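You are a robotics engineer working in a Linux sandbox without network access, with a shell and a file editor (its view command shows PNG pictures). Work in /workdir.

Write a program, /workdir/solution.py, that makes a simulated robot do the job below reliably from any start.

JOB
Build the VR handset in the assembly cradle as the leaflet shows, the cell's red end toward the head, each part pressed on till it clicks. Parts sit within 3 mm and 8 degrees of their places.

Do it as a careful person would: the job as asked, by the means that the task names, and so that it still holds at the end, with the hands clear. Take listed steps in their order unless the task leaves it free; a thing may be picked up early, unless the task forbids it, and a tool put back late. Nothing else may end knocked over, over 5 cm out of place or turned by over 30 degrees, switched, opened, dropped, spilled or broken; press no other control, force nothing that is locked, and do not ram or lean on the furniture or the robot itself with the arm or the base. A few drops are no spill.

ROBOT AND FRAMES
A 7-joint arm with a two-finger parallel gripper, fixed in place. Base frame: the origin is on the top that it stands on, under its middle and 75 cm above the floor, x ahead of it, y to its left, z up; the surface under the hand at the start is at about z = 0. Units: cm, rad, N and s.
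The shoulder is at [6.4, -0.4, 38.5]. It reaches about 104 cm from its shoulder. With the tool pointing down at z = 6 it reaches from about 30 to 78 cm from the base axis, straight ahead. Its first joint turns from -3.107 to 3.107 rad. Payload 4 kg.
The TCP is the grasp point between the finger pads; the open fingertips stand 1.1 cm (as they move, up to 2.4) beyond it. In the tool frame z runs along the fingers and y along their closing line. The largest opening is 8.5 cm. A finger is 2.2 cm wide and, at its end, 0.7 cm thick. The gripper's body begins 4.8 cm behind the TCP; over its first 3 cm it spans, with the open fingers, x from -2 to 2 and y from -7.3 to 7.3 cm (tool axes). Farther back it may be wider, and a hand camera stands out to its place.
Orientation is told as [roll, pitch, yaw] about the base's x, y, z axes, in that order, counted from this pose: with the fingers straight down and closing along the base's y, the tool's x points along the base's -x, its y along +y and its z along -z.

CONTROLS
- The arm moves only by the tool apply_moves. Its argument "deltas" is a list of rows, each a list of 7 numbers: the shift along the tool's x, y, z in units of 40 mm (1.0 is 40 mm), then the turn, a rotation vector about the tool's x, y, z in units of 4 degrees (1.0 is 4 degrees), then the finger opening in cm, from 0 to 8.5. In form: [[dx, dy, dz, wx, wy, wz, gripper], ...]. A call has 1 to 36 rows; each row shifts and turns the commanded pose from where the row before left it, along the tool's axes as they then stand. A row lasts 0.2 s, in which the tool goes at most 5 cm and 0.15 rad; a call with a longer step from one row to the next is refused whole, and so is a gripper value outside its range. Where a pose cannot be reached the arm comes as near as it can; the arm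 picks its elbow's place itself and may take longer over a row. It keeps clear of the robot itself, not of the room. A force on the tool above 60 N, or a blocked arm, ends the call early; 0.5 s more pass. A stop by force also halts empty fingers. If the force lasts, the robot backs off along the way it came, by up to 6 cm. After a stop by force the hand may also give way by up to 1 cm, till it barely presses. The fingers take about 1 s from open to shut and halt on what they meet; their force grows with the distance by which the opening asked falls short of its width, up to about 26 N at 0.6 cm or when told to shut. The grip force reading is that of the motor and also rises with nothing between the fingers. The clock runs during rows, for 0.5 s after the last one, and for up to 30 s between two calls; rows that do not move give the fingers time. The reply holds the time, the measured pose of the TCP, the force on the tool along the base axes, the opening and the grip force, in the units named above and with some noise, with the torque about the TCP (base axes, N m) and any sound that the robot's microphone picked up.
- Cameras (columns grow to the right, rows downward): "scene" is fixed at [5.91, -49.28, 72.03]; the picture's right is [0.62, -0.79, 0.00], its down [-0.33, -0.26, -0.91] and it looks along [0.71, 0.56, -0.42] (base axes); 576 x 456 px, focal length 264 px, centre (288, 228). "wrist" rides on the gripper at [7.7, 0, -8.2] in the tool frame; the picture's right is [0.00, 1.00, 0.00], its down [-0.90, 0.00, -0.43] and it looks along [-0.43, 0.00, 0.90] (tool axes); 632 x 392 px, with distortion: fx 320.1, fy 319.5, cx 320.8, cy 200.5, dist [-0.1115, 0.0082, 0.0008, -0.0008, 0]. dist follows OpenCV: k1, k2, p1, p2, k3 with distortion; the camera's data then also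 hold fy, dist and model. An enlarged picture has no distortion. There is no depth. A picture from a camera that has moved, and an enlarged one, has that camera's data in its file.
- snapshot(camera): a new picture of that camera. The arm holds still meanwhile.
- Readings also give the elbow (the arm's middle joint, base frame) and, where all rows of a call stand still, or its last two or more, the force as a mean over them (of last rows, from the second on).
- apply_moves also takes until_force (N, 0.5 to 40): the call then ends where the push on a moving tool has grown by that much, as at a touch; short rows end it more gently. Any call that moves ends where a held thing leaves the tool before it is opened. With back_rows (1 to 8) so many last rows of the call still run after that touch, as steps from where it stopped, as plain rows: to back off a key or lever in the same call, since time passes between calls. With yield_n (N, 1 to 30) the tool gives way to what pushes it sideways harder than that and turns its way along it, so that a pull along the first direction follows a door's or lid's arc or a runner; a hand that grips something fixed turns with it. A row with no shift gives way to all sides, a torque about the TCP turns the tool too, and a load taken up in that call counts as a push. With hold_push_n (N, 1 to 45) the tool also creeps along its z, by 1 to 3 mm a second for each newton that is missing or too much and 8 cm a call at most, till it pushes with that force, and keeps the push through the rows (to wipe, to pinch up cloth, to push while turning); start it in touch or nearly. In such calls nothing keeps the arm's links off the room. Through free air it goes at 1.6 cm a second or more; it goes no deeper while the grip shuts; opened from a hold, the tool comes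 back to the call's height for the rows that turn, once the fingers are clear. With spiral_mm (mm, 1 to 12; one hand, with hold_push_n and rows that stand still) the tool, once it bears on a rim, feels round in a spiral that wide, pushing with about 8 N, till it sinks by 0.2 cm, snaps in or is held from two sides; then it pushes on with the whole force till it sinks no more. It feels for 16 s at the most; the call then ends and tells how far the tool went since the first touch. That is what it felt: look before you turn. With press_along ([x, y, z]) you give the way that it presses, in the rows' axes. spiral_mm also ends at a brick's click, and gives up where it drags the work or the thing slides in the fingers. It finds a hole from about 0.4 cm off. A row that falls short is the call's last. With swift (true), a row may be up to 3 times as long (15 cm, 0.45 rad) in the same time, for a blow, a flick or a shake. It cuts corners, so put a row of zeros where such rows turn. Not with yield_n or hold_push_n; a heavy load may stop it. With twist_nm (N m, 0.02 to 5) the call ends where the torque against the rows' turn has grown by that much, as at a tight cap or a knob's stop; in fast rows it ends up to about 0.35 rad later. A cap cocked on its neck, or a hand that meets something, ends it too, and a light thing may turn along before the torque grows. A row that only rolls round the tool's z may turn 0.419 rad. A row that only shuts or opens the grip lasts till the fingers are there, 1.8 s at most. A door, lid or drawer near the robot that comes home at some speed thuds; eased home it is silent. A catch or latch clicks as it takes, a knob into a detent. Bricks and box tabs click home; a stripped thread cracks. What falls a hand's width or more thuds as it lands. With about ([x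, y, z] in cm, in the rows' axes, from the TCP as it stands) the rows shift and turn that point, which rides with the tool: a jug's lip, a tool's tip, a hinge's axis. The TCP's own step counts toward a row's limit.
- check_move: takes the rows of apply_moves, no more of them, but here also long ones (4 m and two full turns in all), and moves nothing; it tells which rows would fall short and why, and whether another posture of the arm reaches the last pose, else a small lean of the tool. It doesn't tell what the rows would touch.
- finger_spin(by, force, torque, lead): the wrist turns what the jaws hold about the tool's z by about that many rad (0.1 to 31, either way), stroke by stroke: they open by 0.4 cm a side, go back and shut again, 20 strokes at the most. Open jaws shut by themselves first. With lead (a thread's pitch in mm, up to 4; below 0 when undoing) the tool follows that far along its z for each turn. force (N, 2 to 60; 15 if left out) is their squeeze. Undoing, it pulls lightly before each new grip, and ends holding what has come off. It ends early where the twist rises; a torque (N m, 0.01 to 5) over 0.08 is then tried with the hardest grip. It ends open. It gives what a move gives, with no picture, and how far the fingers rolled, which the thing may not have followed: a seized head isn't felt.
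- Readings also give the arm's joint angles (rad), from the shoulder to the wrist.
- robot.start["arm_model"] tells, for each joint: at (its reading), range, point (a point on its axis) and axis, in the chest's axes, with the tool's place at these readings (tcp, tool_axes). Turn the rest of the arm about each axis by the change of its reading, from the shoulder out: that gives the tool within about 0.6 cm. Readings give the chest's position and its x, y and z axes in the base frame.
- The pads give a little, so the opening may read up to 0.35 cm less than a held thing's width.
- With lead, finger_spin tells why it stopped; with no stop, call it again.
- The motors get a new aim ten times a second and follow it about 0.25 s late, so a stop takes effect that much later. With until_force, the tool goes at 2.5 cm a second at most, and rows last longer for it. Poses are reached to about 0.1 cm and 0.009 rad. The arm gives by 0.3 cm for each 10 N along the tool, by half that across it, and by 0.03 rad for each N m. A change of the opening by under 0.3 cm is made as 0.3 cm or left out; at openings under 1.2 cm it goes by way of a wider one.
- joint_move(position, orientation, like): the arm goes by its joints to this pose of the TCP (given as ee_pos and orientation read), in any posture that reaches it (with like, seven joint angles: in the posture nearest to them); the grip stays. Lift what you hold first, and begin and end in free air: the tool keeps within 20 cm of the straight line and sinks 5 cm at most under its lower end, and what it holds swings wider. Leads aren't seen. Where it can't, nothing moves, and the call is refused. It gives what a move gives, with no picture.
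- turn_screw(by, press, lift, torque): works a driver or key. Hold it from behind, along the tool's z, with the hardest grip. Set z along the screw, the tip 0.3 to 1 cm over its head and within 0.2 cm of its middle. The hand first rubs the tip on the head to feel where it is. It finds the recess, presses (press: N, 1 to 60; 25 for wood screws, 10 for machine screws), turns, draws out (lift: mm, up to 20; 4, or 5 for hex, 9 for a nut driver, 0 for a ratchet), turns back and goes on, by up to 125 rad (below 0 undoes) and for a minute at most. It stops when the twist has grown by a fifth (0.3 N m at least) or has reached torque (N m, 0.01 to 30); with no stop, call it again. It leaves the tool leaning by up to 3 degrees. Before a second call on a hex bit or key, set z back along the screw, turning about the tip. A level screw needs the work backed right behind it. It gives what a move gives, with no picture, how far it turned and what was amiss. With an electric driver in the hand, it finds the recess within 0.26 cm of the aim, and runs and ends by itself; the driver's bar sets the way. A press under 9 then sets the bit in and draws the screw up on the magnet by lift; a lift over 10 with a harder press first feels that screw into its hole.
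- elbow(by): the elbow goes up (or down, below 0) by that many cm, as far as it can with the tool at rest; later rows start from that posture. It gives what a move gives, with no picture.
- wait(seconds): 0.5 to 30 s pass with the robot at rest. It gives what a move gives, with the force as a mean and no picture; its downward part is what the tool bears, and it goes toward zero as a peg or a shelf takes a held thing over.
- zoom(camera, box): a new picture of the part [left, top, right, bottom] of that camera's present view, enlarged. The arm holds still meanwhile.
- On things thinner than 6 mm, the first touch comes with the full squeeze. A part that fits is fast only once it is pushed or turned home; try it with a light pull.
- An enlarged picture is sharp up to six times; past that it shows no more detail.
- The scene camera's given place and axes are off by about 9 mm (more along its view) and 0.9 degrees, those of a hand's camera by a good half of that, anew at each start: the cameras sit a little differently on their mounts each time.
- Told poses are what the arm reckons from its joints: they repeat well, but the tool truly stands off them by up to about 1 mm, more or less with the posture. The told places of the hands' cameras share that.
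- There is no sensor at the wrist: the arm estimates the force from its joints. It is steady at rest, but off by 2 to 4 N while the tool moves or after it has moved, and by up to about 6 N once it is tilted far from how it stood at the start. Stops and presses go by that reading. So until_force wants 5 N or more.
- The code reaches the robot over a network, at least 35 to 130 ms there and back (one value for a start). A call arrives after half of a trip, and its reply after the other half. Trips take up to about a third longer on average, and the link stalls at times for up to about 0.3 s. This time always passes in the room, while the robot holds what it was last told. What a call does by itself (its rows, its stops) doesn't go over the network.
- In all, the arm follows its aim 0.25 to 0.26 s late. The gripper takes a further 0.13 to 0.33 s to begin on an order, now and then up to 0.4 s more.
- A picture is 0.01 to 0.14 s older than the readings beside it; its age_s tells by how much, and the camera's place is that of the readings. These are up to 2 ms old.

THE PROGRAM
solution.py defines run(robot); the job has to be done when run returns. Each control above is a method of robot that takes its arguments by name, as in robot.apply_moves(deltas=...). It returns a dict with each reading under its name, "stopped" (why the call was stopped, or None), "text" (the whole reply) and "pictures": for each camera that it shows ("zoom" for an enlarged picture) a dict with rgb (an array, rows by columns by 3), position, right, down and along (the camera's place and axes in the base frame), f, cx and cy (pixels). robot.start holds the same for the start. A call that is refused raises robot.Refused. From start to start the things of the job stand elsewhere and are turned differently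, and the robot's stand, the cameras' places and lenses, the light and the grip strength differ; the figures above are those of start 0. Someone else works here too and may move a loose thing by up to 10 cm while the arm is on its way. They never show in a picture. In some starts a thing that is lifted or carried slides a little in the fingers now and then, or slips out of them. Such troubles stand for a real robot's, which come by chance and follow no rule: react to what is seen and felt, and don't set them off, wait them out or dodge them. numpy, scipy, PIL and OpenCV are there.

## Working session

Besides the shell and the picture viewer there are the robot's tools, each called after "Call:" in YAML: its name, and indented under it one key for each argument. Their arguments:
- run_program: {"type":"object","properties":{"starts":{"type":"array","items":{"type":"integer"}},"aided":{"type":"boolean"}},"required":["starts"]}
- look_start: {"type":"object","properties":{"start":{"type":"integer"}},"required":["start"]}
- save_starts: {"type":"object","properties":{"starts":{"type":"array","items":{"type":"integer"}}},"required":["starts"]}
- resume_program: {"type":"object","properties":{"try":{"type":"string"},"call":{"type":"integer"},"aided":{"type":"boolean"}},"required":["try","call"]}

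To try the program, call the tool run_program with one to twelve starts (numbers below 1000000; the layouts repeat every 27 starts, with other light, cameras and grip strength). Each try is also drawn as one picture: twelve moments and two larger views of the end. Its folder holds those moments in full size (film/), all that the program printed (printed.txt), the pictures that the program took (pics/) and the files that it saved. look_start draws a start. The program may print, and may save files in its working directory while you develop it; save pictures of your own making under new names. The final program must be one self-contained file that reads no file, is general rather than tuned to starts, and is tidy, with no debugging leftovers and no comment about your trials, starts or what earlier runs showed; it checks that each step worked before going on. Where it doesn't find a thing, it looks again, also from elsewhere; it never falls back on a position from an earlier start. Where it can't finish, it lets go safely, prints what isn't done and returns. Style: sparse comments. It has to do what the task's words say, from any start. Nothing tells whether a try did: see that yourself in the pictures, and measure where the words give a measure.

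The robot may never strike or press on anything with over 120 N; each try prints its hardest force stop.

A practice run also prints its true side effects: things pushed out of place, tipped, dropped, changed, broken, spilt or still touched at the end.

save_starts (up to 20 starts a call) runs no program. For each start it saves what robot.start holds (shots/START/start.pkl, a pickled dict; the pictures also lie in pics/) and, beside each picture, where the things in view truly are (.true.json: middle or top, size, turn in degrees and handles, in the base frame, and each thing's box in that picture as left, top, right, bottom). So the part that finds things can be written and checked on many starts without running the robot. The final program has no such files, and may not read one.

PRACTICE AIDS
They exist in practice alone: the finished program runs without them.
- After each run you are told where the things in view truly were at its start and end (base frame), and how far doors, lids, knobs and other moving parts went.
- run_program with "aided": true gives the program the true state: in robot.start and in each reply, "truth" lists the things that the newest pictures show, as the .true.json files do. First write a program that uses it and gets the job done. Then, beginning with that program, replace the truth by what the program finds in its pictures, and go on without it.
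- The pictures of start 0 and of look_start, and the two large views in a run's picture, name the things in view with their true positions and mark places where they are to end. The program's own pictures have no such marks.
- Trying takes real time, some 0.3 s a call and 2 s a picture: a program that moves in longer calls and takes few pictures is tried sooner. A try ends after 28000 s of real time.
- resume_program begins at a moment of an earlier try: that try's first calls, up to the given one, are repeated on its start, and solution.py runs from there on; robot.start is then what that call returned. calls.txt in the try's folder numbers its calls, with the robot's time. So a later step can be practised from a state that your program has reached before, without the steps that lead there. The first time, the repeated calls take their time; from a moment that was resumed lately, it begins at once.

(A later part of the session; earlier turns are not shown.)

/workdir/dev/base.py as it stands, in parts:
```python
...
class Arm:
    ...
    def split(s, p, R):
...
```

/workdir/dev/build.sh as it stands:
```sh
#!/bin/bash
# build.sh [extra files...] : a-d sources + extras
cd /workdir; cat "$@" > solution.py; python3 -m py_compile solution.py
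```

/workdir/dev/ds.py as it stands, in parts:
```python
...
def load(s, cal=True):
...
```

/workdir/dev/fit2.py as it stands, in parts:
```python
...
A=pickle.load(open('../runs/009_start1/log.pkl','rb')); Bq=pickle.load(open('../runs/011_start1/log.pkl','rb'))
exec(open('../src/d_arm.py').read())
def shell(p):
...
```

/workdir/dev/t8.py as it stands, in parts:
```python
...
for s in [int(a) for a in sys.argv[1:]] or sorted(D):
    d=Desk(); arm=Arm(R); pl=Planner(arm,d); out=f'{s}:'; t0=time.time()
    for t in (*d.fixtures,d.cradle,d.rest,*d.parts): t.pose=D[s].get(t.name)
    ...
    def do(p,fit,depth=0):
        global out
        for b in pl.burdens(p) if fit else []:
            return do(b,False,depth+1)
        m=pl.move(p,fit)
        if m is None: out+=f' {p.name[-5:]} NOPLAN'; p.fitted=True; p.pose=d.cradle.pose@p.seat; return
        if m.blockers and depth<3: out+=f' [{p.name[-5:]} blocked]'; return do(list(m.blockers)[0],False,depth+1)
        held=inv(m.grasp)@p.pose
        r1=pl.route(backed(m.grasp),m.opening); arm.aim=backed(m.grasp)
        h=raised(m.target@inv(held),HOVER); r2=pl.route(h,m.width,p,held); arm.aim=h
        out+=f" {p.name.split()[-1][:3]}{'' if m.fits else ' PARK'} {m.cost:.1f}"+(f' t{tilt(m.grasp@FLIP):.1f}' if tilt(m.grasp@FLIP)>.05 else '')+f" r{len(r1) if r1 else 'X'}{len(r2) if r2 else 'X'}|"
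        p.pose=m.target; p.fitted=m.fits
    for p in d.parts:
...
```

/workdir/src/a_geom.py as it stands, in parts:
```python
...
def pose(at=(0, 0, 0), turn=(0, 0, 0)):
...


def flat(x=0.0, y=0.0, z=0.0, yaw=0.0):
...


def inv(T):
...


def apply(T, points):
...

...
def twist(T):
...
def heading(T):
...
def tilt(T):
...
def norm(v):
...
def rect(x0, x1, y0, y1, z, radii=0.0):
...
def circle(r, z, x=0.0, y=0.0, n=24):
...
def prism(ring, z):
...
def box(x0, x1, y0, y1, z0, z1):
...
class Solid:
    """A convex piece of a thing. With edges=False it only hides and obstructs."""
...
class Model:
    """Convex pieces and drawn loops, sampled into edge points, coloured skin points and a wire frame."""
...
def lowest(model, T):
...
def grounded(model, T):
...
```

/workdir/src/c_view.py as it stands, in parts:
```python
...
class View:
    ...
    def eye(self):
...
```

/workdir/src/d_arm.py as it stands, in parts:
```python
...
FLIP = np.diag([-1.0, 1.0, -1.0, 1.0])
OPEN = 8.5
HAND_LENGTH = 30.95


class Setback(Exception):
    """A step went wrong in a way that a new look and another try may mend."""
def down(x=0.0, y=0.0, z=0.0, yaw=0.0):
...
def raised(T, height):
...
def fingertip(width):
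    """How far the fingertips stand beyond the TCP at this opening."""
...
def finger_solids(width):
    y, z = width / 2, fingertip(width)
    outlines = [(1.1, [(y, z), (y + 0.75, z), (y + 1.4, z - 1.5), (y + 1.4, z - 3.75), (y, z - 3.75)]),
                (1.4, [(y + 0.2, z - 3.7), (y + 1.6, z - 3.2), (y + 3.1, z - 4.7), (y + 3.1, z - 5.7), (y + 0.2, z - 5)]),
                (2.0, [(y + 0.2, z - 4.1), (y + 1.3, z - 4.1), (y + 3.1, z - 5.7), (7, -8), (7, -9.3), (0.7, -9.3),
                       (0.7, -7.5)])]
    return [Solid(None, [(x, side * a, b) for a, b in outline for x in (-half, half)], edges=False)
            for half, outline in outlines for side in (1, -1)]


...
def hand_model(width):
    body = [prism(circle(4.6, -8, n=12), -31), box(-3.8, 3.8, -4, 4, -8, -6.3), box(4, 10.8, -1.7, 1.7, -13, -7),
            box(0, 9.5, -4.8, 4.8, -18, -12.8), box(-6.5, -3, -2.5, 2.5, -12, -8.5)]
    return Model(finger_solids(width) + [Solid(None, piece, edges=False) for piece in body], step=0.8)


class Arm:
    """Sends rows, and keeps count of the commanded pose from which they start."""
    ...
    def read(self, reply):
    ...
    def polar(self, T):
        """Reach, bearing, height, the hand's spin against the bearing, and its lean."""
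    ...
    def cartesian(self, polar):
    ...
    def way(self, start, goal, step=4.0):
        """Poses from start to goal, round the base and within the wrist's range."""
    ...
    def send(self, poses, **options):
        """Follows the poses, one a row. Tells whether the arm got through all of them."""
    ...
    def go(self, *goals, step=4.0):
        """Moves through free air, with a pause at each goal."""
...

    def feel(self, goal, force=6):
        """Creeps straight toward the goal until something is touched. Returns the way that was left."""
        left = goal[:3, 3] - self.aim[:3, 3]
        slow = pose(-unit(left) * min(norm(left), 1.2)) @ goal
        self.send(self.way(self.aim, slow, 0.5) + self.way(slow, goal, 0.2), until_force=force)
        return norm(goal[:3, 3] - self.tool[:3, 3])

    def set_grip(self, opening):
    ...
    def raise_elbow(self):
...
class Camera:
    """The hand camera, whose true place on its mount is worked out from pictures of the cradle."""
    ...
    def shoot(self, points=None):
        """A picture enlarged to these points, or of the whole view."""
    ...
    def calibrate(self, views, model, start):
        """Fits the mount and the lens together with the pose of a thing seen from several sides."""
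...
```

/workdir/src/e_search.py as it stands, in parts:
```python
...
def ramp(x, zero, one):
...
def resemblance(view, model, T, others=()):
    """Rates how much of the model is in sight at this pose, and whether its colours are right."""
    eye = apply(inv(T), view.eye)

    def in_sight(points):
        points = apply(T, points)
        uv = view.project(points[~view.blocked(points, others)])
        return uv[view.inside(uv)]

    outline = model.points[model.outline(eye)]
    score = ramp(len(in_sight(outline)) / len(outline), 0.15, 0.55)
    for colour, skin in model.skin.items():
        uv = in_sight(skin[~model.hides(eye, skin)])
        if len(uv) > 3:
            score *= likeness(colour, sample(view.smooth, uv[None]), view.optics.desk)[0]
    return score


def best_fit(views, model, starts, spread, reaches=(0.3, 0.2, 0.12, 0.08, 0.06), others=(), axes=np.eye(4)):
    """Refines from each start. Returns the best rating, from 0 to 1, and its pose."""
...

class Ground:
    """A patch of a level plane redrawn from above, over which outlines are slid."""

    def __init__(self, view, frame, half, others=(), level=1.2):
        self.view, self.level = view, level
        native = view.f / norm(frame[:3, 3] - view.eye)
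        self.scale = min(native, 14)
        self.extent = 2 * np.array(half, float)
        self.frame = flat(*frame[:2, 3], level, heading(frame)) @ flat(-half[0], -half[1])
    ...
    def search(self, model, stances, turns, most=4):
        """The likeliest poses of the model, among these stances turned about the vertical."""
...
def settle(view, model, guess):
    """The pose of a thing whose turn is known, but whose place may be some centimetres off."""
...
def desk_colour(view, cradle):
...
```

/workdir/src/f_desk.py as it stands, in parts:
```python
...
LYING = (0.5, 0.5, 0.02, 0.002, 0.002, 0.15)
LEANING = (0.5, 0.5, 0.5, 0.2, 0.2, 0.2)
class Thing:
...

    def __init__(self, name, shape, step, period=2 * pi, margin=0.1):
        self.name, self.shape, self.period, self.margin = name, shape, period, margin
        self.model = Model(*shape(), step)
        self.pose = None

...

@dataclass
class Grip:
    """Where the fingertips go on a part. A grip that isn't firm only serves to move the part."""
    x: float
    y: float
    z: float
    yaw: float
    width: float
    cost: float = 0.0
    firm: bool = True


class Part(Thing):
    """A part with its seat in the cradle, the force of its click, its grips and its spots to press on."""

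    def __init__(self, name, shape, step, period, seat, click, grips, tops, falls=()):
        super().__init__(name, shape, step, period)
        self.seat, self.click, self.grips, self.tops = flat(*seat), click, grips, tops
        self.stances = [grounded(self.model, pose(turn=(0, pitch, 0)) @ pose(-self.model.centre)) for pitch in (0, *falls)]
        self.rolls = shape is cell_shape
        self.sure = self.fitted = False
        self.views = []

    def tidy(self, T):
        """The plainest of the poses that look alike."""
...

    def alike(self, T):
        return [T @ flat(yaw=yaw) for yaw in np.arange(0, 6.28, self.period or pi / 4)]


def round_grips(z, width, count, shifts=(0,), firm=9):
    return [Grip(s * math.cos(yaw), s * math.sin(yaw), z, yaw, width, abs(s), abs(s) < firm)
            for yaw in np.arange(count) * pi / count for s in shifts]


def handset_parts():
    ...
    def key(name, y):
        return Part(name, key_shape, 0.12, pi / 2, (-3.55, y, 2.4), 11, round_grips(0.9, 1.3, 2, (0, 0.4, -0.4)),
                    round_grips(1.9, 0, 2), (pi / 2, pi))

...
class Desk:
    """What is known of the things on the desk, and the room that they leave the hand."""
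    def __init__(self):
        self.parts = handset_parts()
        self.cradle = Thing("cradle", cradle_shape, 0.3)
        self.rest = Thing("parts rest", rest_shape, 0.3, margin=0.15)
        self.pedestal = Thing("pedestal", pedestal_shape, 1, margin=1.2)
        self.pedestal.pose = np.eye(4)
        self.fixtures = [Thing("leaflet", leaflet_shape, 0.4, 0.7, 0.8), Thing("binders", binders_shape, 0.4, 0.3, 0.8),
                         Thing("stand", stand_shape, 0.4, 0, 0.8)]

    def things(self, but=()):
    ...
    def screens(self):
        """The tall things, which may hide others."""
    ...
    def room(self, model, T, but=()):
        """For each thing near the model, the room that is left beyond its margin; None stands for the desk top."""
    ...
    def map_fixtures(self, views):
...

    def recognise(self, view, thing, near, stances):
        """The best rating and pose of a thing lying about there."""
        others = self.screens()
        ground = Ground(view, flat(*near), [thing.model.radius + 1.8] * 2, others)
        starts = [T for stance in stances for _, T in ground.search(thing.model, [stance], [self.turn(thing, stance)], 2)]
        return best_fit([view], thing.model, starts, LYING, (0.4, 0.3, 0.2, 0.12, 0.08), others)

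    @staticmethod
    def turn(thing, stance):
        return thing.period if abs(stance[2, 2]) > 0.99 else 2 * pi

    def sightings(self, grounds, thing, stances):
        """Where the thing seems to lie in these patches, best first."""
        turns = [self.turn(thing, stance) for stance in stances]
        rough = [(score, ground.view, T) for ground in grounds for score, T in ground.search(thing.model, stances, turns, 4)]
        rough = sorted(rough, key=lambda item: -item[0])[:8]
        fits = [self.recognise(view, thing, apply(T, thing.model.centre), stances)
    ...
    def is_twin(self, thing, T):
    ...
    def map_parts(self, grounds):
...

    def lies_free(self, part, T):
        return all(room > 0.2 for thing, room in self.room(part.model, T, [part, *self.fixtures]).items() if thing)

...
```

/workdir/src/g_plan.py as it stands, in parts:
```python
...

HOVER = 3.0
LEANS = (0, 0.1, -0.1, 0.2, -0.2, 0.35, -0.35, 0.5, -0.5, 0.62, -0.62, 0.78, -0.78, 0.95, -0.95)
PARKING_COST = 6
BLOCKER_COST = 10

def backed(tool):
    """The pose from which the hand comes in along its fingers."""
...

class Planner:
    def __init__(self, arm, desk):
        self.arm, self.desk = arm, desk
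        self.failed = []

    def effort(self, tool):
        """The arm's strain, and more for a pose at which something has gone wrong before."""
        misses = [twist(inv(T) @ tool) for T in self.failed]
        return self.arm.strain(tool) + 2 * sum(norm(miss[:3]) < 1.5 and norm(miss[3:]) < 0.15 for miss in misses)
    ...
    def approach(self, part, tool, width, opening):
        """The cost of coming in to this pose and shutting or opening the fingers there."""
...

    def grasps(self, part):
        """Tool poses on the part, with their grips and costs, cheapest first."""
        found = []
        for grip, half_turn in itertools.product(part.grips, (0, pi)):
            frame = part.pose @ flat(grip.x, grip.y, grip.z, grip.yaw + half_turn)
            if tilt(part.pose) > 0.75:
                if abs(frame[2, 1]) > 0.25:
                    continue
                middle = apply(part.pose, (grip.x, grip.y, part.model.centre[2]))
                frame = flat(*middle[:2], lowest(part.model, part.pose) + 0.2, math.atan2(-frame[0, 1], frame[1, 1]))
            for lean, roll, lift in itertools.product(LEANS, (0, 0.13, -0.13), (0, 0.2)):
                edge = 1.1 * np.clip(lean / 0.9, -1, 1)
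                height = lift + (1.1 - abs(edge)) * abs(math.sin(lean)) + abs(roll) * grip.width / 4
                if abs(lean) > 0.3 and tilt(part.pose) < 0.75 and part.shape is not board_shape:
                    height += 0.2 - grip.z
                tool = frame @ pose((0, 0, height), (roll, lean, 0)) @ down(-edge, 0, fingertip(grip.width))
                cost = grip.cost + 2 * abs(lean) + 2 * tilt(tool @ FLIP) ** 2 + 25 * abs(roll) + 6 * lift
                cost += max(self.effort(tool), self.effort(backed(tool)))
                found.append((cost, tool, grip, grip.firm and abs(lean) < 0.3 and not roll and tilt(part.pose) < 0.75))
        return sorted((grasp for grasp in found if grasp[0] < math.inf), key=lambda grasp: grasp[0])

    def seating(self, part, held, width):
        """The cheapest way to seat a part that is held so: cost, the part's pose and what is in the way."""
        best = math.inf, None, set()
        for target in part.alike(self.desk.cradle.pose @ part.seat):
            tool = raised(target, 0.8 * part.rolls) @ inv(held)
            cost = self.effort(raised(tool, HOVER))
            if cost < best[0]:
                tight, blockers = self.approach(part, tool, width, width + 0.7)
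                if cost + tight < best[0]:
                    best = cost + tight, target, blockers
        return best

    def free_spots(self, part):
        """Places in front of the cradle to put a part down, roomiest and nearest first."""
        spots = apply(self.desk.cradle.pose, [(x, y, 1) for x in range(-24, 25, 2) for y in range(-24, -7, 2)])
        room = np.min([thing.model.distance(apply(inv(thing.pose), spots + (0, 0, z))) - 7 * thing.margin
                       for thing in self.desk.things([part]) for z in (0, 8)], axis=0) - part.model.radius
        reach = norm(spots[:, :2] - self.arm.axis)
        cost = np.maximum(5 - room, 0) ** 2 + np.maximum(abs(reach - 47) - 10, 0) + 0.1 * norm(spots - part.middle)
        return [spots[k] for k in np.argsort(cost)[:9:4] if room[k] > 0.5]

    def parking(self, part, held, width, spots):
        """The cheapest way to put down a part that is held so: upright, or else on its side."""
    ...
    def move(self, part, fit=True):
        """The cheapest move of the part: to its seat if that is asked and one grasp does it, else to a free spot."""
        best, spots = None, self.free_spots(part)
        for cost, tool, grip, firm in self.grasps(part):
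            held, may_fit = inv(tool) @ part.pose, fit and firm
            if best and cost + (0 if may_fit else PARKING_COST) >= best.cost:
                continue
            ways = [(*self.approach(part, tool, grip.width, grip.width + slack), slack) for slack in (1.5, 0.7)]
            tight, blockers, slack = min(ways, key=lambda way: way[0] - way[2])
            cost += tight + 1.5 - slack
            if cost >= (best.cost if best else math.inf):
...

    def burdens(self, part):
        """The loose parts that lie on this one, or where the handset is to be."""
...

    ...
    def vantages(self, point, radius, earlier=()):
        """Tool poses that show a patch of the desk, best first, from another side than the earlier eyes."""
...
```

View /workdir/view/a.png

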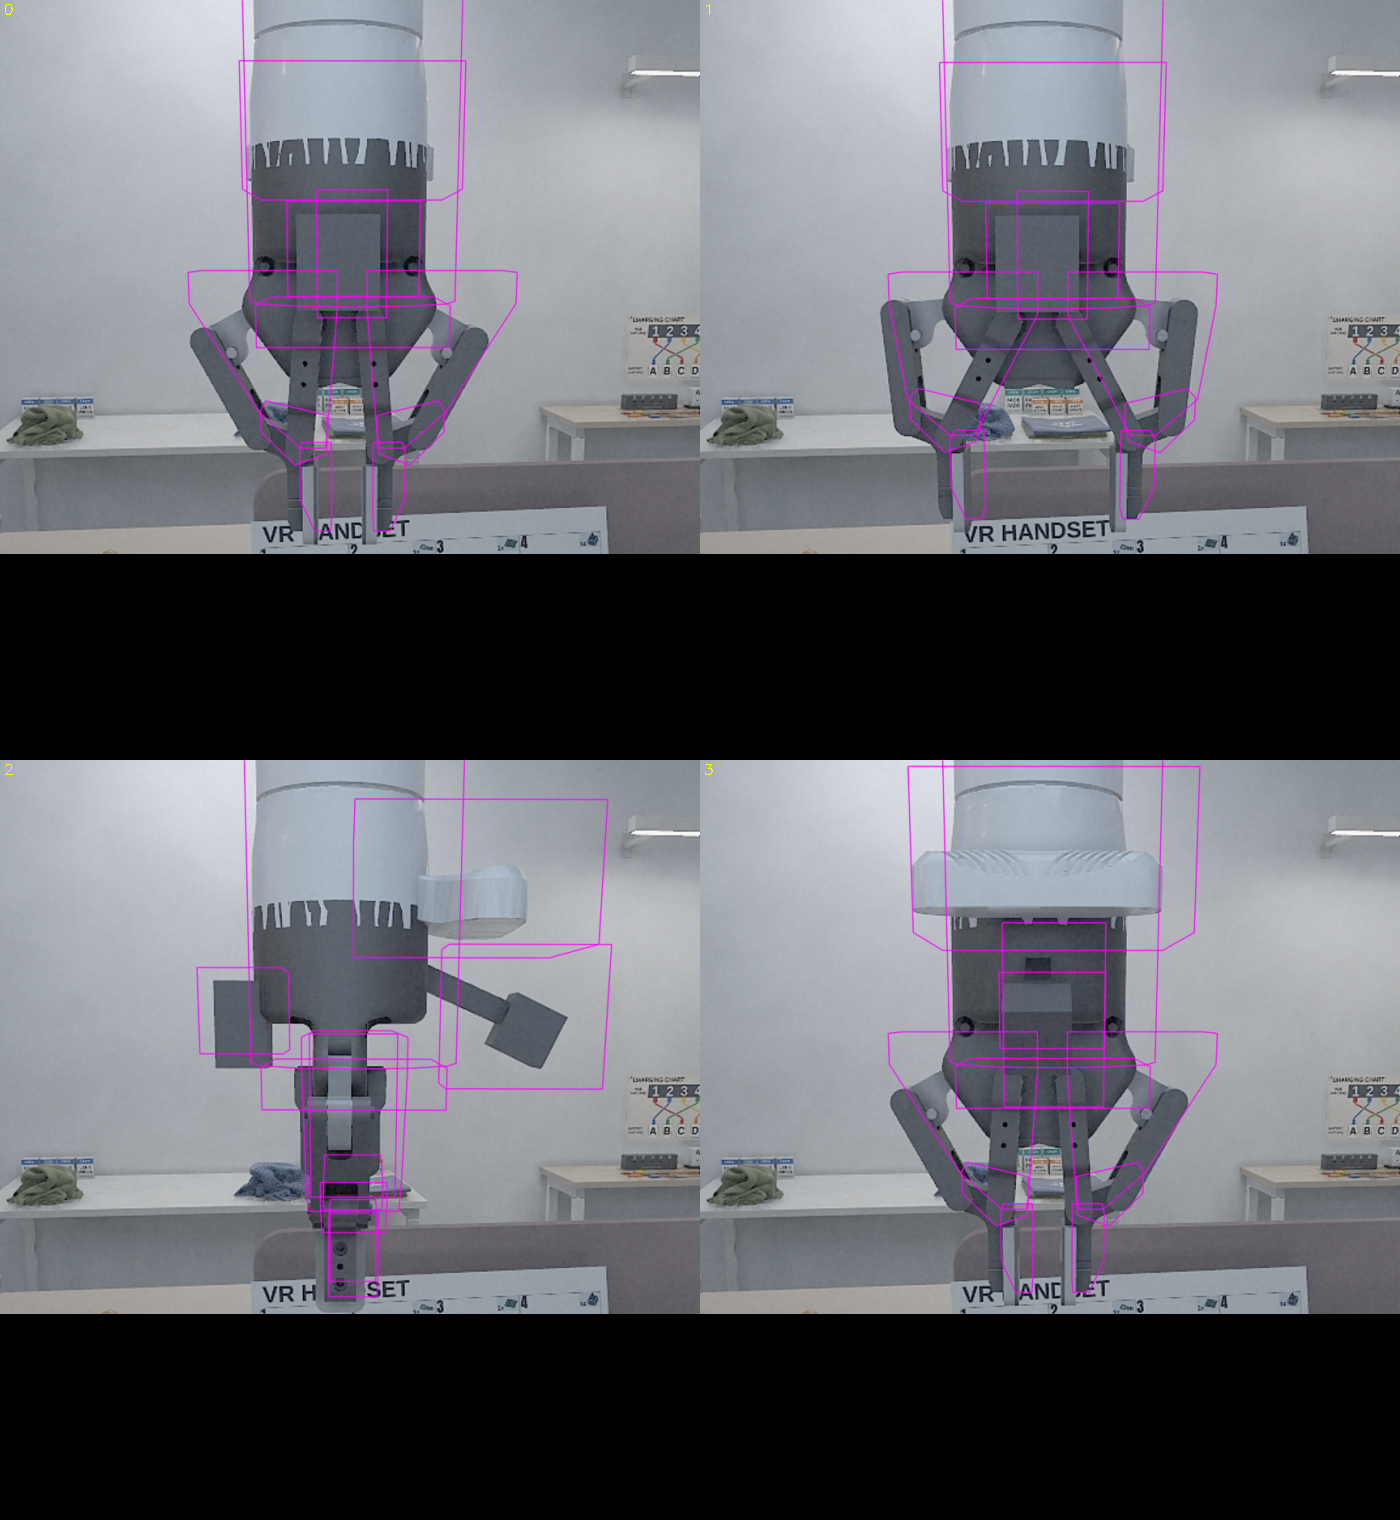

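```bash
cd /workdir && python3 - <<'EOF'
p='src/d_arm.py'; s=open(p).read()
old=s[s.index("    outlines = [(1.1"):s.index("    return [Solid(None, [(x, side")]
s=s.replace(old,'''    outlines = [(1.1, [(y, z), (y + 0.72, z), (y + 0.72, z - 3.75), (y, z - 3.75)]),
                (0.75, [(y + 0.7, z - 0.55), (y + 1.35, z - 0.55), (y + 2.2, z - 4), (y + 0.7, z - 4)]),
                (1.4, [(y + 0.2, z - 3.7), (y + 1.6, z - 3.4), (y + 3.1, z - 4.4), (6.5 + width / 20, -6.3 - width / 5),
                       (6.3, -7.6 - width / 4.5), (3, -9.3), (y + 0.2, z - 5)]),
                (2.0, [(y + 0.1, z - 4.1), (y + 1.3, z - 4.1), (2, -8.7), (0.7, -8.7)])]
''')
old=s[s.index("    body = [prism(circle(4.6"):s.index("    return Model(finger_solids(width) + ")]
s=s.replace(old,'''    camera = [(x, y, z) for x, z in ((3.7, -12.9), (3.7, -11.6), (6.3, -9), (8.8, -7.9), (9.9, -10.3), (7.5, -11.6))
              for y in (-1.35, 1.35)]
    body = [prism(circle(3.85, -10.1, n=16), -24), prism(circle(4.8, -24, n=12), -35), box(-2, 2, -4.1, 4.1, -10.1, -4.8),
            box(0, 7.9, -4.6, 4.6, -16.9, -14), box(-5.5, -3, -1.65, 1.65, -12.1, -8.2), camera]
''')
open(p,'w').write(s)

p='src/f_desk.py'; s=open(p).read()
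s=s.replace("margin=0.1):","margin=0.06):").replace("1, margin=1.2)","1, margin=0.8)").replace("0.7, 0.8)","0.7, 0.7)").replace("0.3, 0.8)","0.3, 0.7)").replace("0, 0.8)]","0, 0.6)]")
s=s.replace("(0, 0.4, -0.4)","(0, 0.45, -0.45)").replace("z, yaw, width, abs(s), abs(s) < firm)","z, yaw, width, s * s, abs(s) < firm)")
open(p,'w').write(s)

p='src/g_plan.py'; s=open(p).read()
old=s[s.index("@dataclass\nclass Move"):s.index("class Planner")]
s=s.replace(old,'''@dataclass
class Grasp:
    """A tool pose on a part, the part's pose in the hand once it is squeezed, and its width before and after."""
    tool: np.ndarray
    held: np.ndarray
    span: float
    width: float
    firm: bool
    cost: float


@dataclass
class Move:
    """A way to take a part to its seat or to a free spot."""
    part: Part
    grasp: Grasp
    opening: float
    target: np.ndarray
    fits: bool
    blockers: set
    cost: float


''')
old=s[s.index("    def grasps(self"):s.index("    def seating")]
s=s.replace(old,'''    def grasps(self, part):
        """The grasps of the part that the arm can reach, cheapest first."""
        found, upright = [], tilt(part.pose) < 0.75
        for grip, half_turn in itertools.product(part.grips, (0, pi)):
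            frame = part.pose @ flat(grip.x, grip.y, grip.z, grip.yaw + half_turn)
            if not upright:
                if abs(frame[2, 1]) > 0.25:
                    continue
                middle = apply(part.pose, (grip.x, grip.y, part.model.centre[2]))
                frame = flat(*middle[:2], lowest(part.model, part.pose) + 0.2, math.atan2(-frame[0, 1], frame[1, 1]))
            for lean, (roll, skew, lift) in itertools.product(LEANS, VARIANTS):
                edge = 1.1 * np.clip(lean / 0.9, -1, 1)
                height = lift + (1.1 - abs(edge)) * abs(math.sin(lean)) + abs(roll) * grip.width / 4
                if abs(lean) > 0.3 and upright and part.shape is not board_shape:
                    height += 0.22 - grip.z
                square_on = pose((0, 0, height), (0, lean, 0)) @ down(-edge, 0, fingertip(grip.width))
                tool = frame @ pose(turn=(roll, 0, skew)) @ square_on
                cost = grip.cost + 3 * abs(lean) + 2 * tilt(tool @ FLIP) ** 2 + 25 * abs(roll) + 8 * abs(skew) + 6 * lift
                span = min(grip.width / math.cos(skew) + 2.2 * abs(math.tan(skew)), 2 * norm(part.model.half[:2]))
                firm = grip.firm and upright and abs(lean) < 0.3 and not roll and not skew
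                if not skew or part.period:
                    found.append(Grasp(tool, inv(frame @ square_on) @ part.pose, span, grip.width, firm,
                                       cost + max(self.effort(tool), self.effort(backed(tool)))))
        return sorted((grasp for grasp in found if grasp.cost < math.inf), key=lambda grasp: grasp.cost)

''')
s=s.replace("PARKING_COST = 6\n","VARIANTS = [(0, 0, 0), (0, 0, 0.2), (0.13, 0, 0), (-0.13, 0, 0), (0, 0.25, 0), (0, -0.25, 0), (0, 0.5, 0), (0, -0.5, 0)]\nPARKING_COST = 6\n")
old=s[s.index("        for cost, tool, grip, firm in self.grasps(part):"):s.index("    def burdens")]
s=s.replace(old,'''        for grasp in self.grasps(part):
            may_fit, limit = fit and grasp.firm, best.cost if best else math.inf
            if grasp.cost + (0 if may_fit else PARKING_COST) >= limit:
                continue
            ways = [(*self.approach(part, grasp.tool, grasp.width, grasp.span + slack), slack) for slack in (1.5, 0.7)]
            tight, blockers, slack = min(ways, key=lambda way: way[0] - way[2])
            cost = grasp.cost + tight + 1.5 - slack
            if cost >= limit:
                continue
            end = seat = self.seating(part, grasp.held, grasp.width) if may_fit else (math.inf, None, set())
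            if seat[0] > PARKING_COST and not seat[2] and cost + PARKING_COST < limit:
                end = min(seat, self.parking(part, grasp.held, grasp.width, spots), key=lambda way: way[0])
            if cost + end[0] < limit:
                best = Move(part, grasp, grasp.span + slack, end[1], end is seat, blockers | end[2], cost + end[0])
        return best

''')
open(p,'w').write(s)
s=open('dev/t8.py').read()
s=s.replace("held=inv(m.grasp)@p.pose","held=m.grasp.held").replace("backed(m.grasp)","backed(m.grasp.tool)").replace("m.grasp@FLIP","m.grasp.tool@FLIP").replace("m.width","m.grasp.width")
s=s.replace("        p.pose=m.target;","""        if not r2:
            for T in (backed(m.grasp.tool),h): out+=str({(k.name if k else 'desk'):round(v,2) for mm,o in ((p.model,held),(hand_model(round(m.grasp.width,1)),np.eye(4))) for k,v in d.room(mm,T@o,[p]).items() if v<.3})
        if m.grasp.span>m.grasp.width+.01: out+='(skew)'
        p.pose=m.target;""")
s=s.replace("""        out+=f" {p.name.split()""","""        if not m.fits or m.cost>2.5 or not r1 or not r2: out+=f" {p.name.split()""")
open('dev/t8.py','w').write(s)
EOF
(python3 dev/t8.py $(seq 27 40) > /tmp/o1 &  python3 dev/t8.py $(seq 41 53) > /tmp/o2; wait; cat /tmp/o1 /tmp/o2)
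```

```text
27: she 0.2 rX1| boa PARK 15.7 t0.6 r13| cov PARK 13.3 t0.1 r11| 14s
28: 7s
29: key 2.5 t0.2 r12| 6s
30: cel PARK 11.5 t0.4 r12| 9s
31: key PARK 14.6 t0.5 r23|(skew) 9s
32: cov PARK 8.5 t0.5 r11| 10s
33: boa 3.2 t0.2 r11| 14s
34: boa 2.6 t0.2 r11| 9s
35: cel PARK 8.3 r12| 7s
36: cel PARK 6.0 r11| key 4.3 t0.2 r21| 6s
37: mod 3.1 t0.1 r11| key PARK 8.5 t0.5 r11| cap PARK 9.2 t0.5 r1X|{}{} 9s
38: boa PARK 11.4 t0.6 r12| key 2.9 t0.2 r22| 9s
39: boa PARK 6.9 t0.1 r11| 13s
40: 10s
41: 12s
42: boa PARK 6.3 r21| cap 0.3 r1X|{}{} 7s
43: mod 2.8 t0.2 r11| 5s
44: key PARK 8.5 t0.3 r12| key 2.8 t0.1 r11| 6s
45: key PARK 13.8 t1.0 r33| cov PARK 10.7 t0.1 r11| 9s
46: boa PARK 7.7 t0.3 r11| key 3.6 t0.2 r22| cap 0.5 r2X|{}{} 17s
47: key 3.1 t0.2 r11| 9s
48: cov 3.0 t0.1 r12| 11s
49: boa PARK 6.7 r11| 8s
50: pla 0.4 r1X|{}{} cov PARK 10.0 t0.3 r11|(skew) 9s
51: boa PARK 6.1 r11| mod PARK 8.9 t0.4 r12| cel PARK 10.1 t0.6 r11| 7s
52: 6s
53: cel PARK 9.2 t0.1 r11| cov 3.6 t0.2 r1X|{}{} 16s
```

```bash
cd /workdir && sed -i 's/arm=Arm(R); pl/arm=Arm(R); arm.joints*=0; pl/' dev/t8.py && python3 dev/t8.py 27 37 42 46 50 53
cat > src/h_job.py <<'EOF'


# ---------------------------------------------------------------- the job

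class Defeat(Exception):
    """The job can't be finished."""


class Builder:
    def __init__(self, robot):
        self.arm = Arm(robot)
        self.camera = Camera(self.arm)
        self.desk = Desk()
        self.planner = Planner(self.arm, self.desk)
        self.load = None

    def build(self):
        self.survey()
        for part in self.desk.parts:
            for _ in range(14):
                try:
                    self.advance(part)
                except Setback as setback:
                    print(f"{part.name}: {setback}")
                    self.let_go()
                if part.fitted:
                    print(f"{part.name}: fitted")
                    break
            else:
                raise Defeat(f"the {part.name} would not go in")

    def advance(self, part):
        """Makes one move toward having the part fitted, which may be to clear another out of its way."""
        if not part.sure:
            self.find(part)
        chosen = (self.planner.burdens(part) or [part])[0]
        for _ in range(3):
            if not chosen.sure and not self.inspect(chosen, chosen.middle):
                return
            move = self.planner.move(chosen, fit=chosen is part)
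            if not move:
                break
            if not move.blockers:
                self.pick(move)
                return self.fit(move) if move.fits else self.park(move)
            chosen = min(move.blockers, key=self.desk.parts.index)
        chosen.sure = False
        raise Setback(f"no way to take the {chosen.name}")

    def travel(self, goal, opening=None):
        """Goes there by a free way, with the load or else setting the fingers to the opening."""
        if self.load:
            route = self.planner.route(goal, self.arm.width, self.load.part, self.load.grasp.held)
        else:
            route = self.planner.route(goal, max(opening, self.arm.width))
        try:
            if not route:
                raise Setback("no free way")
            self.arm.grip = 0 if self.load else min(opening, OPEN)
            self.arm.go(*route)
        except Setback:
            self.planner.failed.append(goal)
            raise

    # ------------------------------------------------------------ looking

    def find_cradle(self):
        model = self.desk.cradle.model
        for spin, bearing in itertools.product((0, 1.5, -1.5), (0.26, -0.6, 1.1)):
            self.arm.go(self.arm.cartesian((46, bearing, 44, spin, 0, -0.25 * (not spin))))
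            ahead = flat(*self.arm.axis, 0, bearing) @ flat(42)
            view = self.camera.shoot()
            self.camera.desk = np.full(3, np.percentile(view.rgb, 65))
            for _, T in Ground(view, ahead, (26, 40)).search(model, [np.eye(4)], [2 * pi], 1):
                view = self.camera.shoot(apply(T, 1.3 * model.corners))
                for score, T in Ground(view, T, (14, 8)).search(model, [np.eye(4)], [2 * pi], 1):
                    rating, T = settle(view, model, T)
                    if score > 0.2 and rating > 0.3:
                        self.camera.desk = desk_colour(view, T)
                        return flat(*T[:2, 3], 0, heading(T)), view
        raise Defeat("the cradle is nowhere to be seen")

    def survey(self):
        """Looks over the desk from above all that stands on it, then at the cradle from nearby."""
        arm, camera, desk = self.arm, self.camera, self.desk
        arm.go(raised(arm.aim, 45 - arm.tool[2, 3]))
        cradle, first = self.find_cradle()
        patches, wide, of_cradle = [], [], [first]
        for x, y in ((-27, 8), (-27, -14), (0, -14), (25, -14), (25, 8), (0, 8)):
            station = cradle @ down(x, y - 10, 42, pi / 2)
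            station[0, 3] = max(station[0, 3], arm.axis[0] + 12)
            reach, bearing, z, spin, *_ = arm.polar(station)
            arm.go(arm.cartesian((np.clip(reach, 32, 58), bearing, z, np.clip(spin, -2.3, 2.3), 0, 0)))
            patches.append((camera.shoot(apply(cradle, rect(x - 19, x + 19, y - 14, y + 14, 0))), cradle @ flat(x, y)))
            if y > 0:
                wide.append(camera.shoot())
        desk.cradle.pose = cradle
        for x, y, z, yaw in ((0, -3, 16, 0.5 * pi), (3, -2, 15, 0.85 * pi), (-3, -3, 10, 0.25 * pi)):
            station = arm.polar(cradle @ down(x, y, z, yaw))
            station[3] = np.clip(station[3], -2.3, 2.3)
            arm.go(arm.cartesian(station))
            of_cradle.append(camera.shoot(apply(cradle, 1.1 * desk.cradle.model.corners)))
        desk.cradle.pose = camera.calibrate([*of_cradle, *wide, patches[-1][0]], desk.cradle.model, cradle)
        desk.map_fixtures(wide)
        desk.map_parts([Ground(view, frame, (21, 16), desk.screens()) for view, frame in patches])
        for part in desk.parts:
            if part.pose is not None and not part.sure:
                try:
                    self.inspect(part, part.middle)
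                except Setback:
                    self.let_go()

    def look(self, point, radius, earlier=()):
        """A picture of the desk round a point."""
        opening = max(self.arm.grip, 3)
        for tool in itertools.islice(self.planner.vantages(point, radius, [view.eye for view in earlier]), 5):
            try:
                self.travel(tool, opening)
                return self.camera.shoot(circle(radius, 0) + point)
            except Setback:
                if self.arm.stopped:
                    raise
        return None

    def inspect(self, part, point):
        """Looks closely whether the part lies there, and from a second side unless it plainly stands on the desk."""
        desk, model = self.desk, part.model
        view = self.look(point, model.radius + 2)
        part.pose, part.sure, part.views = None, False, []
        if not view:
            return False
        rating, T = desk.recognise(view, part, point, part.stances[:1])
        if rating < 0.62 or not desk.lies_free(part, T):
            levels = np.arange(0, desk.height_at(point, model.radius) + 0.7, 0.7)
            fits = [desk.recognise(view, part, point, [raised(stance, z)]) for stance in part.stances for z in levels]
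            fits = sorted((fit for fit in fits if fit[0] > 0.15), key=lambda fit: -fit[0])[:6]
            if not fits:
                return False
            second = self.look(apply(fits[0][1], model.centre), model.radius + 2, [view])
            views = [view, second] if second else [view]
            rating, T = desk.triangulate(views, part, [T for _, T in fits])
            part.views = views
        if rating > 0.36 and not desk.is_twin(part, T):
            part.pose, part.sure = part.tidy(T), True
        return part.sure

    def find(self, part):
        """Looks where the part was last, round there, and then all over the desk from two sides."""
        desk = self.desk
        last = desk.cradle.middle if part.pose is None else np.r_[part.middle[:2], 1]
        spots = apply(desk.cradle.pose, [(x, y, 1) for x in range(-40, 41, 20) for y in (-22, -4, 14)])
        spots = [last, *sorted(spots, key=lambda spot: norm(spot - last))]
        seen = [[] for _ in spots]
        for sweep in range(2):
            tried = []
            for spot, earlier in zip(spots, seen):
                view = self.look(spot, 14, earlier)
                if not view:
                    continue
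                earlier.append(view)
                ground = Ground(view, flat(*spot, heading(view.tool)), (16, 22), desk.screens())
                for rating, T in desk.sightings([ground], part, part.stances)[:2 + sweep]:
                    point = apply(T, part.model.centre)
                    if rating > (0.24, 0.12)[sweep] and all(norm(point - other) > 1.5 for other in tried):
                        tried.append(point)
                        if self.inspect(part, point):
                            return
        raise Defeat(f"the {part.name} is nowhere to be seen")

    # ------------------------------------------------------------ handling

    def pick(self, move):
        arm, part, grasp = self.arm, move.part, move.grasp
        self.travel(backed(grasp.tool), move.opening)
        arm.raise_elbow()
        view = self.camera.shoot(apply(part.pose, 1.3 * part.model.corners))
        spread = (0.3, 0.3, 0.02, 0.01, 0.01, 0.1) if part.views else LYING
        rating, T = best_fit([view], part.model, nudged(part.pose, 0.25), part.stiffen(spread), others=self.desk.screens())
        part.sure = rating > 0.36
        if not part.sure:
            raise Setback(f"the {part.name} is not where it was")
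        grasp.tool, part.pose = T @ inv(part.pose) @ grasp.tool, T
        if min(self.desk.room(hand_model(round(move.opening, 1)), grasp.tool, [part]).values()) < -0.1:
            raise Setback(f"too little room beside the {part.name}")
        part.sure = False
        self.planner.failed.append(grasp.tool)
        arm.go(backed(grasp.tool))
        if arm.feel(grasp.tool, 7, 0.4) > 0.25:
            arm.go(backed(grasp.tool))
            raise Setback(f"the fingers met something on the way to the {part.name}")
        arm.set_grip(0)
        if not -0.45 < arm.width - grasp.width < 0.25:
            arm.set_grip(move.opening)
            arm.go(backed(grasp.tool))
            raise Setback(f"the fingers did not close on the {part.name} as they should")
        self.planner.failed.pop()
        self.load = move
        arm.go(backed(grasp.tool), step=1.2)

    def in_hand(self, view):
        """Works out anew how the load sits between the fingers."""
        arm, part, grasp = self.arm, self.load.part, self.load.grasp
        if arm.width < 0.3:
            raise Setback(f"the {part.name} slipped out")
        expected = arm.tool @ grasp.held
        spread = part.stiffen((0.1, 0.1, 0.015, 0.005, 0.02, 0.02))
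        rating, T = best_fit([view], part.model, [expected], spread, axes=arm.tool)
        if rating < 0.6 or norm(apply(T, part.model.centre) - apply(expected, part.model.centre)) > 0.15:
            pivot = arm.tool @ flat(z=fingertip(arm.width) - 0.4)
            starts = [pivot @ pose((x, 0, z), (0, pitch, 0)) @ inv(pivot) @ expected
                      for x, z, pitch in itertools.product((0, -0.4, 0.4), (0, 0.5), (0, -0.25, 0.25))]
            slid = best_fit([view], part.model, starts, part.stiffen((0.3, 0.1, 0.4, 0.01, 0.2, 0.03)), axes=arm.tool)
            if slid[0] > rating + 0.02:
                rating, T = slid
        if rating < 0.33:
            raise Setback(f"the {part.name} sits askew in the fingers")
        grasp.held = inv(arm.tool) @ T

    def lower(self, target):
        """Sets the load down at this pose and draws the fingers away."""
        arm, part = self.arm, self.load.part
        tool = target @ inv(self.load.grasp.held)
        tool = raised(tool, max(0.12 - lowest(hand_model(round(arm.width, 1)), tool), -0.1))
        arm.go(raised(tool, 1.5), step=1.5)
        arm.feel(tool)
        part.pose, self.load = arm.tool @ self.load.grasp.held, None
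        arm.set_grip(arm.width + 1.2)
        arm.go(backed(arm.aim), step=1.2)

    def park(self, move):
        part = move.part
        self.travel(raised(move.target @ inv(move.grasp.held), HOVER))
        self.in_hand(self.camera.shoot(apply(self.arm.tool @ move.grasp.held, 1.4 * part.model.corners)))
        if tilt(move.target @ inv(move.grasp.held) @ FLIP) > 1.15:
            raise Setback(f"the {part.name} turned in the fingers")
        self.lower(move.target)
        view = self.camera.shoot(circle(part.model.radius + 1.5, 0) + part.middle)
        rating, T = best_fit([view], part.model, nudged(move.target, 0.3), part.stiffen(LYING))
        part.views = []
        if rating > 0.5:
            part.pose, part.sure = part.tidy(T), True

    def align(self, move, assembly):
        """Sees the load and its seat in one picture. Returns the seat's pose."""
        arm, part, cradle = self.arm, move.part, self.desk.cradle.pose
        hanging = arm.tool @ move.grasp.held
        around = circle(max(part.model.radius, 3.2), 0) + move.target[:3, 3]
        view = self.camera.shoot(np.vstack([apply(hanging, 1.2 * part.model.corners), around]))
        self.in_hand(view)
        others = [(part.model, arm.tool @ move.grasp.held, 0.05)]
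        rating, seen = best_fit([view], assembly, [cradle], (0.1, 0.1, 0.005, 0.001, 0.001, 0.005), (0.2, 0.12, 0.08, 0.06), others)
        if rating < 0.2:
            seen = cradle
        return seen @ inv(cradle) @ move.target

    def fit(self, move):
        arm, part, grasp = self.arm, move.part, move.grasp
        assembly = self.desk.assembly()
        self.travel(raised(move.target @ inv(grasp.held), HOVER))
        arm.clicked = False
        for attempt in range(3):
            seat = self.align(move, assembly)
            tool = raised(seat, 0.75 * part.rolls) @ inv(grasp.held)
            room = self.desk.room(hand_model(round(grasp.width + 0.7, 1)), tool, [part])
            if tilt(tool @ FLIP) > 0.36 or min(room.values()) < -0.2:
                raise Setback(f"the {part.name} slid too far in the fingers")
            arm.go(raised(tool, HOVER - 0.4))
            if part.rolls:
                if arm.feel(tool) < 0.3:
                    break
            elif arm.feel(raised(tool, -0.3)) < 0.3 + ENTRY:
                self.press(tool, part.click)
                break
            arm.go(raised(tool, HOVER), step=1)
        else:
            raise Setback(f"the {part.name} does not enter its seat")
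        part.pose, self.load = seat, None
        arm.set_grip(grasp.width + 0.7)
        arm.go(backed(tool), step=1)
        if part.click and not arm.clicked:
            self.press_from_above(part, seat)
        self.check_seated(part, seat, assembly)
        part.fitted = True

    def press(self, tool, click):
        """Pushes on in small steps until the part clicks, or the fingers pass the depth at which it should."""
        arm = self.arm
        start = arm.aim
        for depth in np.arange(0.6 * click / STIFFNESS, (click + 14) / STIFFNESS, 0.15) if click else ():
            if arm.clicked or arm.tool[2, 3] < tool[2, 3] - 0.25 or not arm.send([raised(start, -depth)] * 2):
                break
        arm.send([raised(arm.aim, arm.tool[2, 3] - arm.aim[2, 3])] * 2)

    def press_from_above(self, part, seat):
        """Presses a part that lies in its seat home with the fingertips."""
        arm = self.arm
        tool, opening = self.planner.pressing(part, seat)
        self.travel(raised(tool, 2.2), arm.grip)
        arm.set_grip(opening)
        left = arm.feel(raised(tool, -0.3)) - 0.3
        if left < ENTRY + 0.45 * part.rolls:
            self.press(tool, part.click + 3)
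        arm.go(raised(tool, 2.2), step=1)
        arm.set_grip(max(opening, 3))
        if not arm.clicked:
            raise Setback(f"the {part.name} did not click")

    def check_seated(self, part, seat, assembly):
        view = self.camera.shoot(apply(seat, 1.5 * part.model.corners))
        others = [(assembly, self.desk.cradle.pose, 0.02)]
        rating, T = best_fit([view], part.model, [seat], part.stiffen((0.2, 0.2, 0.05, 0.02, 0.02, 0.05)), others=others)
        miss = twist(inv(seat) @ T)
        if not self.arm.clicked and (rating < 0.4 or norm(miss[:3]) > 0.25 or norm(miss[3:]) > 0.06):
            raise Setback(f"the {part.name} is not in its seat")

    def let_go(self):
        """Frees the hand after a setback: what it still holds is set down where there is room."""
        arm = self.arm
        if self.load:
            part, grasp = self.load.part, self.load.grasp
            arm.set_grip(0)
            part.pose, part.sure = grounded(part.model, arm.tool @ grasp.held), False
            try:
                if arm.width > 0.3:
                    target = self.planner.parking(part, grasp.held, arm.width, self.planner.free_spots(part))[1]
                    if target is not None:
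                        self.travel(raised(target @ inv(grasp.held), HOVER))
                    self.lower(part.pose if target is None else target)
            except Setback:
                arm.feel(raised(arm.aim, -lowest(part.model, arm.tool @ grasp.held)))
                part.pose = grounded(part.model, arm.tool @ grasp.held)
                arm.set_grip(arm.width + 1)
            self.load = None
        if min(self.desk.room(hand_model(round(arm.width, 1)), arm.aim).values()) < 0.3:
            arm.send(arm.way(arm.aim, backed(arm.aim), 1.2))

    def stand_clear(self):
        self.let_go()
        if self.desk.cradle.pose is not None:
            self.look(self.desk.cradle.middle, 10)


def run(robot):
    builder = Builder(robot)
    try:
        builder.build()
        print("The handset is built.")
    except (Defeat, Setback, robot.Refused) as reason:
        left = ", ".join(part.name for part in builder.desk.parts if not part.fitted)
        print(f"Stopped, as {reason}. Not fitted: {left}.")
    builder.stand_clear()
EOF
python3 - <<'EOF'
p='/workdir/src/f_desk.py'; s=open(p).read()
s=s.replace('''    def alike(self, T):''','''    def stiffen(self, spread):
        """The spread for a fit, less the turn that a round part doesn't show."""
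        return spread if self.period else (*spread[:5], 0.001)

    def alike(self, T):''')
s=s.replace('''    @staticmethod
    def turn(''','''    def triangulate(self, views, part, starts):
        """The best rating and pose of a part that may lean or lie on something, seen from several sides."""
        model, others, reaches = part.model, self.screens(), (0.5, 0.35, 0.25, 0.18, 0.12, 0.1)
        tips = [np.eye(4)] + [pose(turn=turn) for turn in circle(0.3, 0, n=4)]
        leaning = [pose(apply(T, model.centre)) @ tip @ pose(-apply(T, model.centre)) @ T for T in starts for tip in tips]
        rating, T = best_fit(views, model, leaning, LEANING, reaches, others)
        level = best_fit(views, model, [grounded(model, start) for start in starts], LYING, reaches, others)
        return level if level[0] > rating - 0.08 and self.lies_free(part, level[1], -0.15) else (
            rating, raised(T, max(-lowest(model, T), 0)))

    def height_at(self, point, radius):
        """How high the low things within this radius of a point reach."""
        wires = np.vstack([apply(thing.pose, thing.model.wires) for thing in self.things([self.pedestal, *self.fixtures])])
        return wires[norm((wires - point)[:, :2]) < radius + 4, 2].max(initial=0)

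    @staticmethod
    def turn(''')
s=s.replace("def lies_free(self, part, T):","def lies_free(self, part, T, least=0.2):").replace("all(room > 0.2 for","all(room > least for")
open(p,'w').write(s)
p='/workdir/src/g_plan.py'; s=open(p).read()
s=s.replace('''    def free_spots(''','''    def pressing(self, part, seat):
        """The tool pose and opening with which the fingertips rest on top of the seated part."""
        options = []
        for top, half_turn in itertools.product(part.tops, (0, pi)):
            tool = seat @ down(top.x, top.y, top.z + fingertip(top.width), top.yaw + half_turn)
            turn = abs(self.arm.polar(tool)[3] - self.arm.polar(self.arm.aim)[3])
            options.append((self.effort(tool) + turn + self.approach(part, tool, top.width, top.width)[0], tool, top.width))
        cost, tool, opening = min(options, key=lambda option: option[0])
        if cost >= BLOCKER_COST:
            raise Setback(f"no room to press on the {part.name}")
        return tool, opening

    def free_spots(''').replace("HOVER = 3.0\n","HOVER = 3.0\nENTRY = 0.45\n")
open(p,'w').write(s)
p='/workdir/src/d_arm.py'; s=open(p).read()
s=s.replace("HAND_LENGTH = 30.95\n","HAND_LENGTH = 30.95\nSTIFFNESS = 22\n").replace("def feel(self, goal, force=6):","def feel(self, goal, force=6, step=0.2):").replace("self.way(slow, goal, 0.2)","self.way(slow, goal, step)")
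open(p,'w').write(s)
p='/workdir/src/e_search.py'; s=open(p).read()
s=s.replace('''class Ground:''','''def nudged(T, by):
    return [T] + [pose(shift) @ T for shift in circle(by, 0, n=4)]


class Ground:''')
s=s.replace('''    score = ramp(len(in_sight(outline)) / len(outline), 0.15, 0.55)
''','''    score = ramp(len(in_sight(outline)) / min(len(outline), 350), 0.1, 0.45)
''')
open(p,'w').write(s)
EOF
cat > dev/z_debug.py <<'EOF'


# ---- development only
import pickle, sys, time as _time
np.set_printoptions(suppress=True, precision=2, linewidth=200)
_LOG = []; _B = []
def _wrap(cls, name, after):
    f = getattr(cls, name) if cls else globals()[name]
    def g(*a, **k):
        r = f(*a, **k); after(r, sys._getframe(1).f_code.co_name, *a, **k); return r
    setattr(cls, name, g) if cls else globals().__setitem__(name, g)
def _p(*a): print(f"  {getattr(_B[0].arm, 't', 0):.0f}", *a, file=_F, flush=True)
def _T(T): return "None" if T is None else f"{T[:3,3]} y{math.degrees(heading(T)):.1f} t{math.degrees(tilt(T)):.1f}"
def _name(m): return next((t.name for t in (_B[0].desk.cradle, _B[0].desk.rest, *_B[0].desk.fixtures, *_B[0].desk.parts) if t.model is m), "assembly")
def _read(r, c, arm, reply): arm.t = reply["time"]; arm.reply = reply
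def _shoot(v, c, cam, *a):
    v.n = len(_LOG); v.fits = []
    _LOG.append(dict(tag=c, jpg=cv2.imencode(".jpg", np.uint8(v.rgb), [1, 96])[1], f=v.told_f, cx=v.middle[0] + .5, cy=v.middle[1] + .5, tool=v.tool, width=cam.arm.width, fits=v.fits, t=cam.arm.t))
def _fit(r, c, views, model, starts, *a, **k):
    if c in ("settle",) or c == "recognise" and sys._getframe(3).f_code.co_name == "sightings": return
    for v in views: v.fits.append((_name(model), *r))
    _p(c, f"#{views[-1].n}", _name(model), f"{r[0]:.2f}", _T(r[1]), *(["d", twist(inv(starts[0]) @ r[1]) * [1, 1, 1, 57, 57, 57]] if c in ("pick", "in_hand", "align", "check_seated", "park") else []))
def _F_(arm): return f"z{arm.tool[2,3]:.2f} F{arm.reply['wrist_force']} w{arm.width} g{arm.reply['gripper_force']} {'CLICK' if arm.clicked else ''}"
_wrap(Arm, "read", _read); _wrap(Camera, "shoot", _shoot); _wrap(None, "best_fit", _fit)
_wrap(Arm, "feel", lambda r, c, arm, *a: _p(c, f"feel left {r:.2f}", _F_(arm)))
_wrap(Arm, "send", lambda r, c, arm, *a, **k: (c in ("press", "set_grip") or arm.reply.get("heard") or "out of reach" in arm.reply["text"] or arm.stopped and c != "feel") and _p(c, _F_(arm), arm.reply.get("heard") or "", arm.stopped or "", "OUTOFREACH" * ("out of reach" in arm.reply["text"])))
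_wrap(Builder, "travel", lambda r, c, b, *a: _p(c, "at", b.arm.polar(b.arm.tool), "j", b.arm.joints))
_wrap(Desk, "sightings", lambda r, c, d, g, t, s: _p("sight", t.name, [f"{x:.2f} {T[:2,3]}" for x, T in r[:3]]))
_wrap(Planner, "move", lambda m, c, *a, **k: _p("MOVE", m and f"{m.part.name} fits={m.fits} cost {m.cost:.1f} open {m.opening:.1f} blockers {[b.name for b in m.blockers]} held {twist(FLIP @ m.grasp.held)}"))
_wrap(Camera, "calibrate", lambda r, c, cam, *a: _p("cal", _T(r), twist(inv(cam.told) @ cam.mount) * [1, 1, 1, 57, 57, 57], round(cam.zoom, 4)))
_init = Builder.__init__
def _i(self, robot): _B.append(self); _init(self, robot)
Builder.__init__ = _i
_run = run; _print = print
def print(*a, **k):
    _print(*a, **k)
    if "file" not in k: _p("***", *a)
def run(robot):
    global _F
    _F = open("trace.txt", "w")
    try: _run(robot)
    finally:
        c = _B[0].camera
        pickle.dump((_LOG, c.told, c.mount, c.zoom, c.desk, _B[0].desk.cradle.pose), open("dbg.pkl", "wb")); _print("cpu", round(_time.process_time()))
EOF
dev/build.sh src/*.py dev/z_debug.py
```

```text
27: boa PARK 15.7 t0.6 r13| cov PARK 13.3 t0.1 r11| 9s
37: mod 3.1 t0.1 r11| key PARK 8.5 t0.5 r11| cap PARK 9.2 t0.5 r11| 6s
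42: boa PARK 6.3 r11| 5s
46: boa PARK 7.7 t0.3 r11| key 3.6 t0.2 r22| 6s
50: cov PARK 10.0 t0.3 r11|(skew) 6s
53: cel PARK 9.2 t0.1 r11| cov 3.6 t0.2 r11| 7s
```

Call:
run_program:
  starts: [55]

```text
start 55: the program ran to its end; ended at 321 s after 213 calls; force stops 0; side effects: none; picture: runs/022_start55/film.png
truly, at the start (base frame, cm): lower shell middle [78.1, 16.9, 1.0], turned 23.0 degrees; circuit board middle [50.2, 5.6, 0.7], turned 43.0 degrees; square key middle [41.5, -2.3, 1.0], turned 15.0 degrees; square key middle [34.0, -5.1, 1.0], turned 19.0 degrees; face plate middle [52.4, -5.8, 0.9], turned 24.0 degrees; thumb cap middle [53.8, 20.3, 0.8], turned -36.0 degrees; battery cell middle [41.5, 5.0, 0.7], turned -31.0 degrees; battery cover middle [71.0, -3.8, 0.8], turned 160.0 degrees
truly, at the end (base frame, cm): lower shell middle [50.1, 13.5, 1.6], turned 0.0 degrees; circuit board middle [45.4, 13.5, 2.5], turned 0.0 degrees; stick module middle [44.4, 13.5, 3.2], turned 180.0 degrees; square key middle [46.5, 12.5, 3.4], turned 90.0 degrees; square key middle [46.5, 14.5, 3.4], turned 0.0 degrees; face plate middle [45.4, 13.5, 2.8], turned 0.0 degrees; thumb cap middle [44.4, 13.5, 4.6], turned 54.0 degrees; battery cover middle [53.0, 13.5, 2.7], turned 0.0 degrees; leaflet middle [67.6, 30.6, 14.2], turned 1.0 degrees; parts rest middle [26.5, 6.5, 0.8], turned 0.0 degrees; blue binder middle [91.5, 13.5, 9.2], turned 0.0 degrees
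lower shell: fitted
circuit board: fitted
stick module: fitted
first key: fitted
second key: fitted
face plate: fitted
thumb cap: fitted
cell: fitted
battery cover: the battery cover is not where it was
battery cover: fitted
The handset is built.
cpu 32
```

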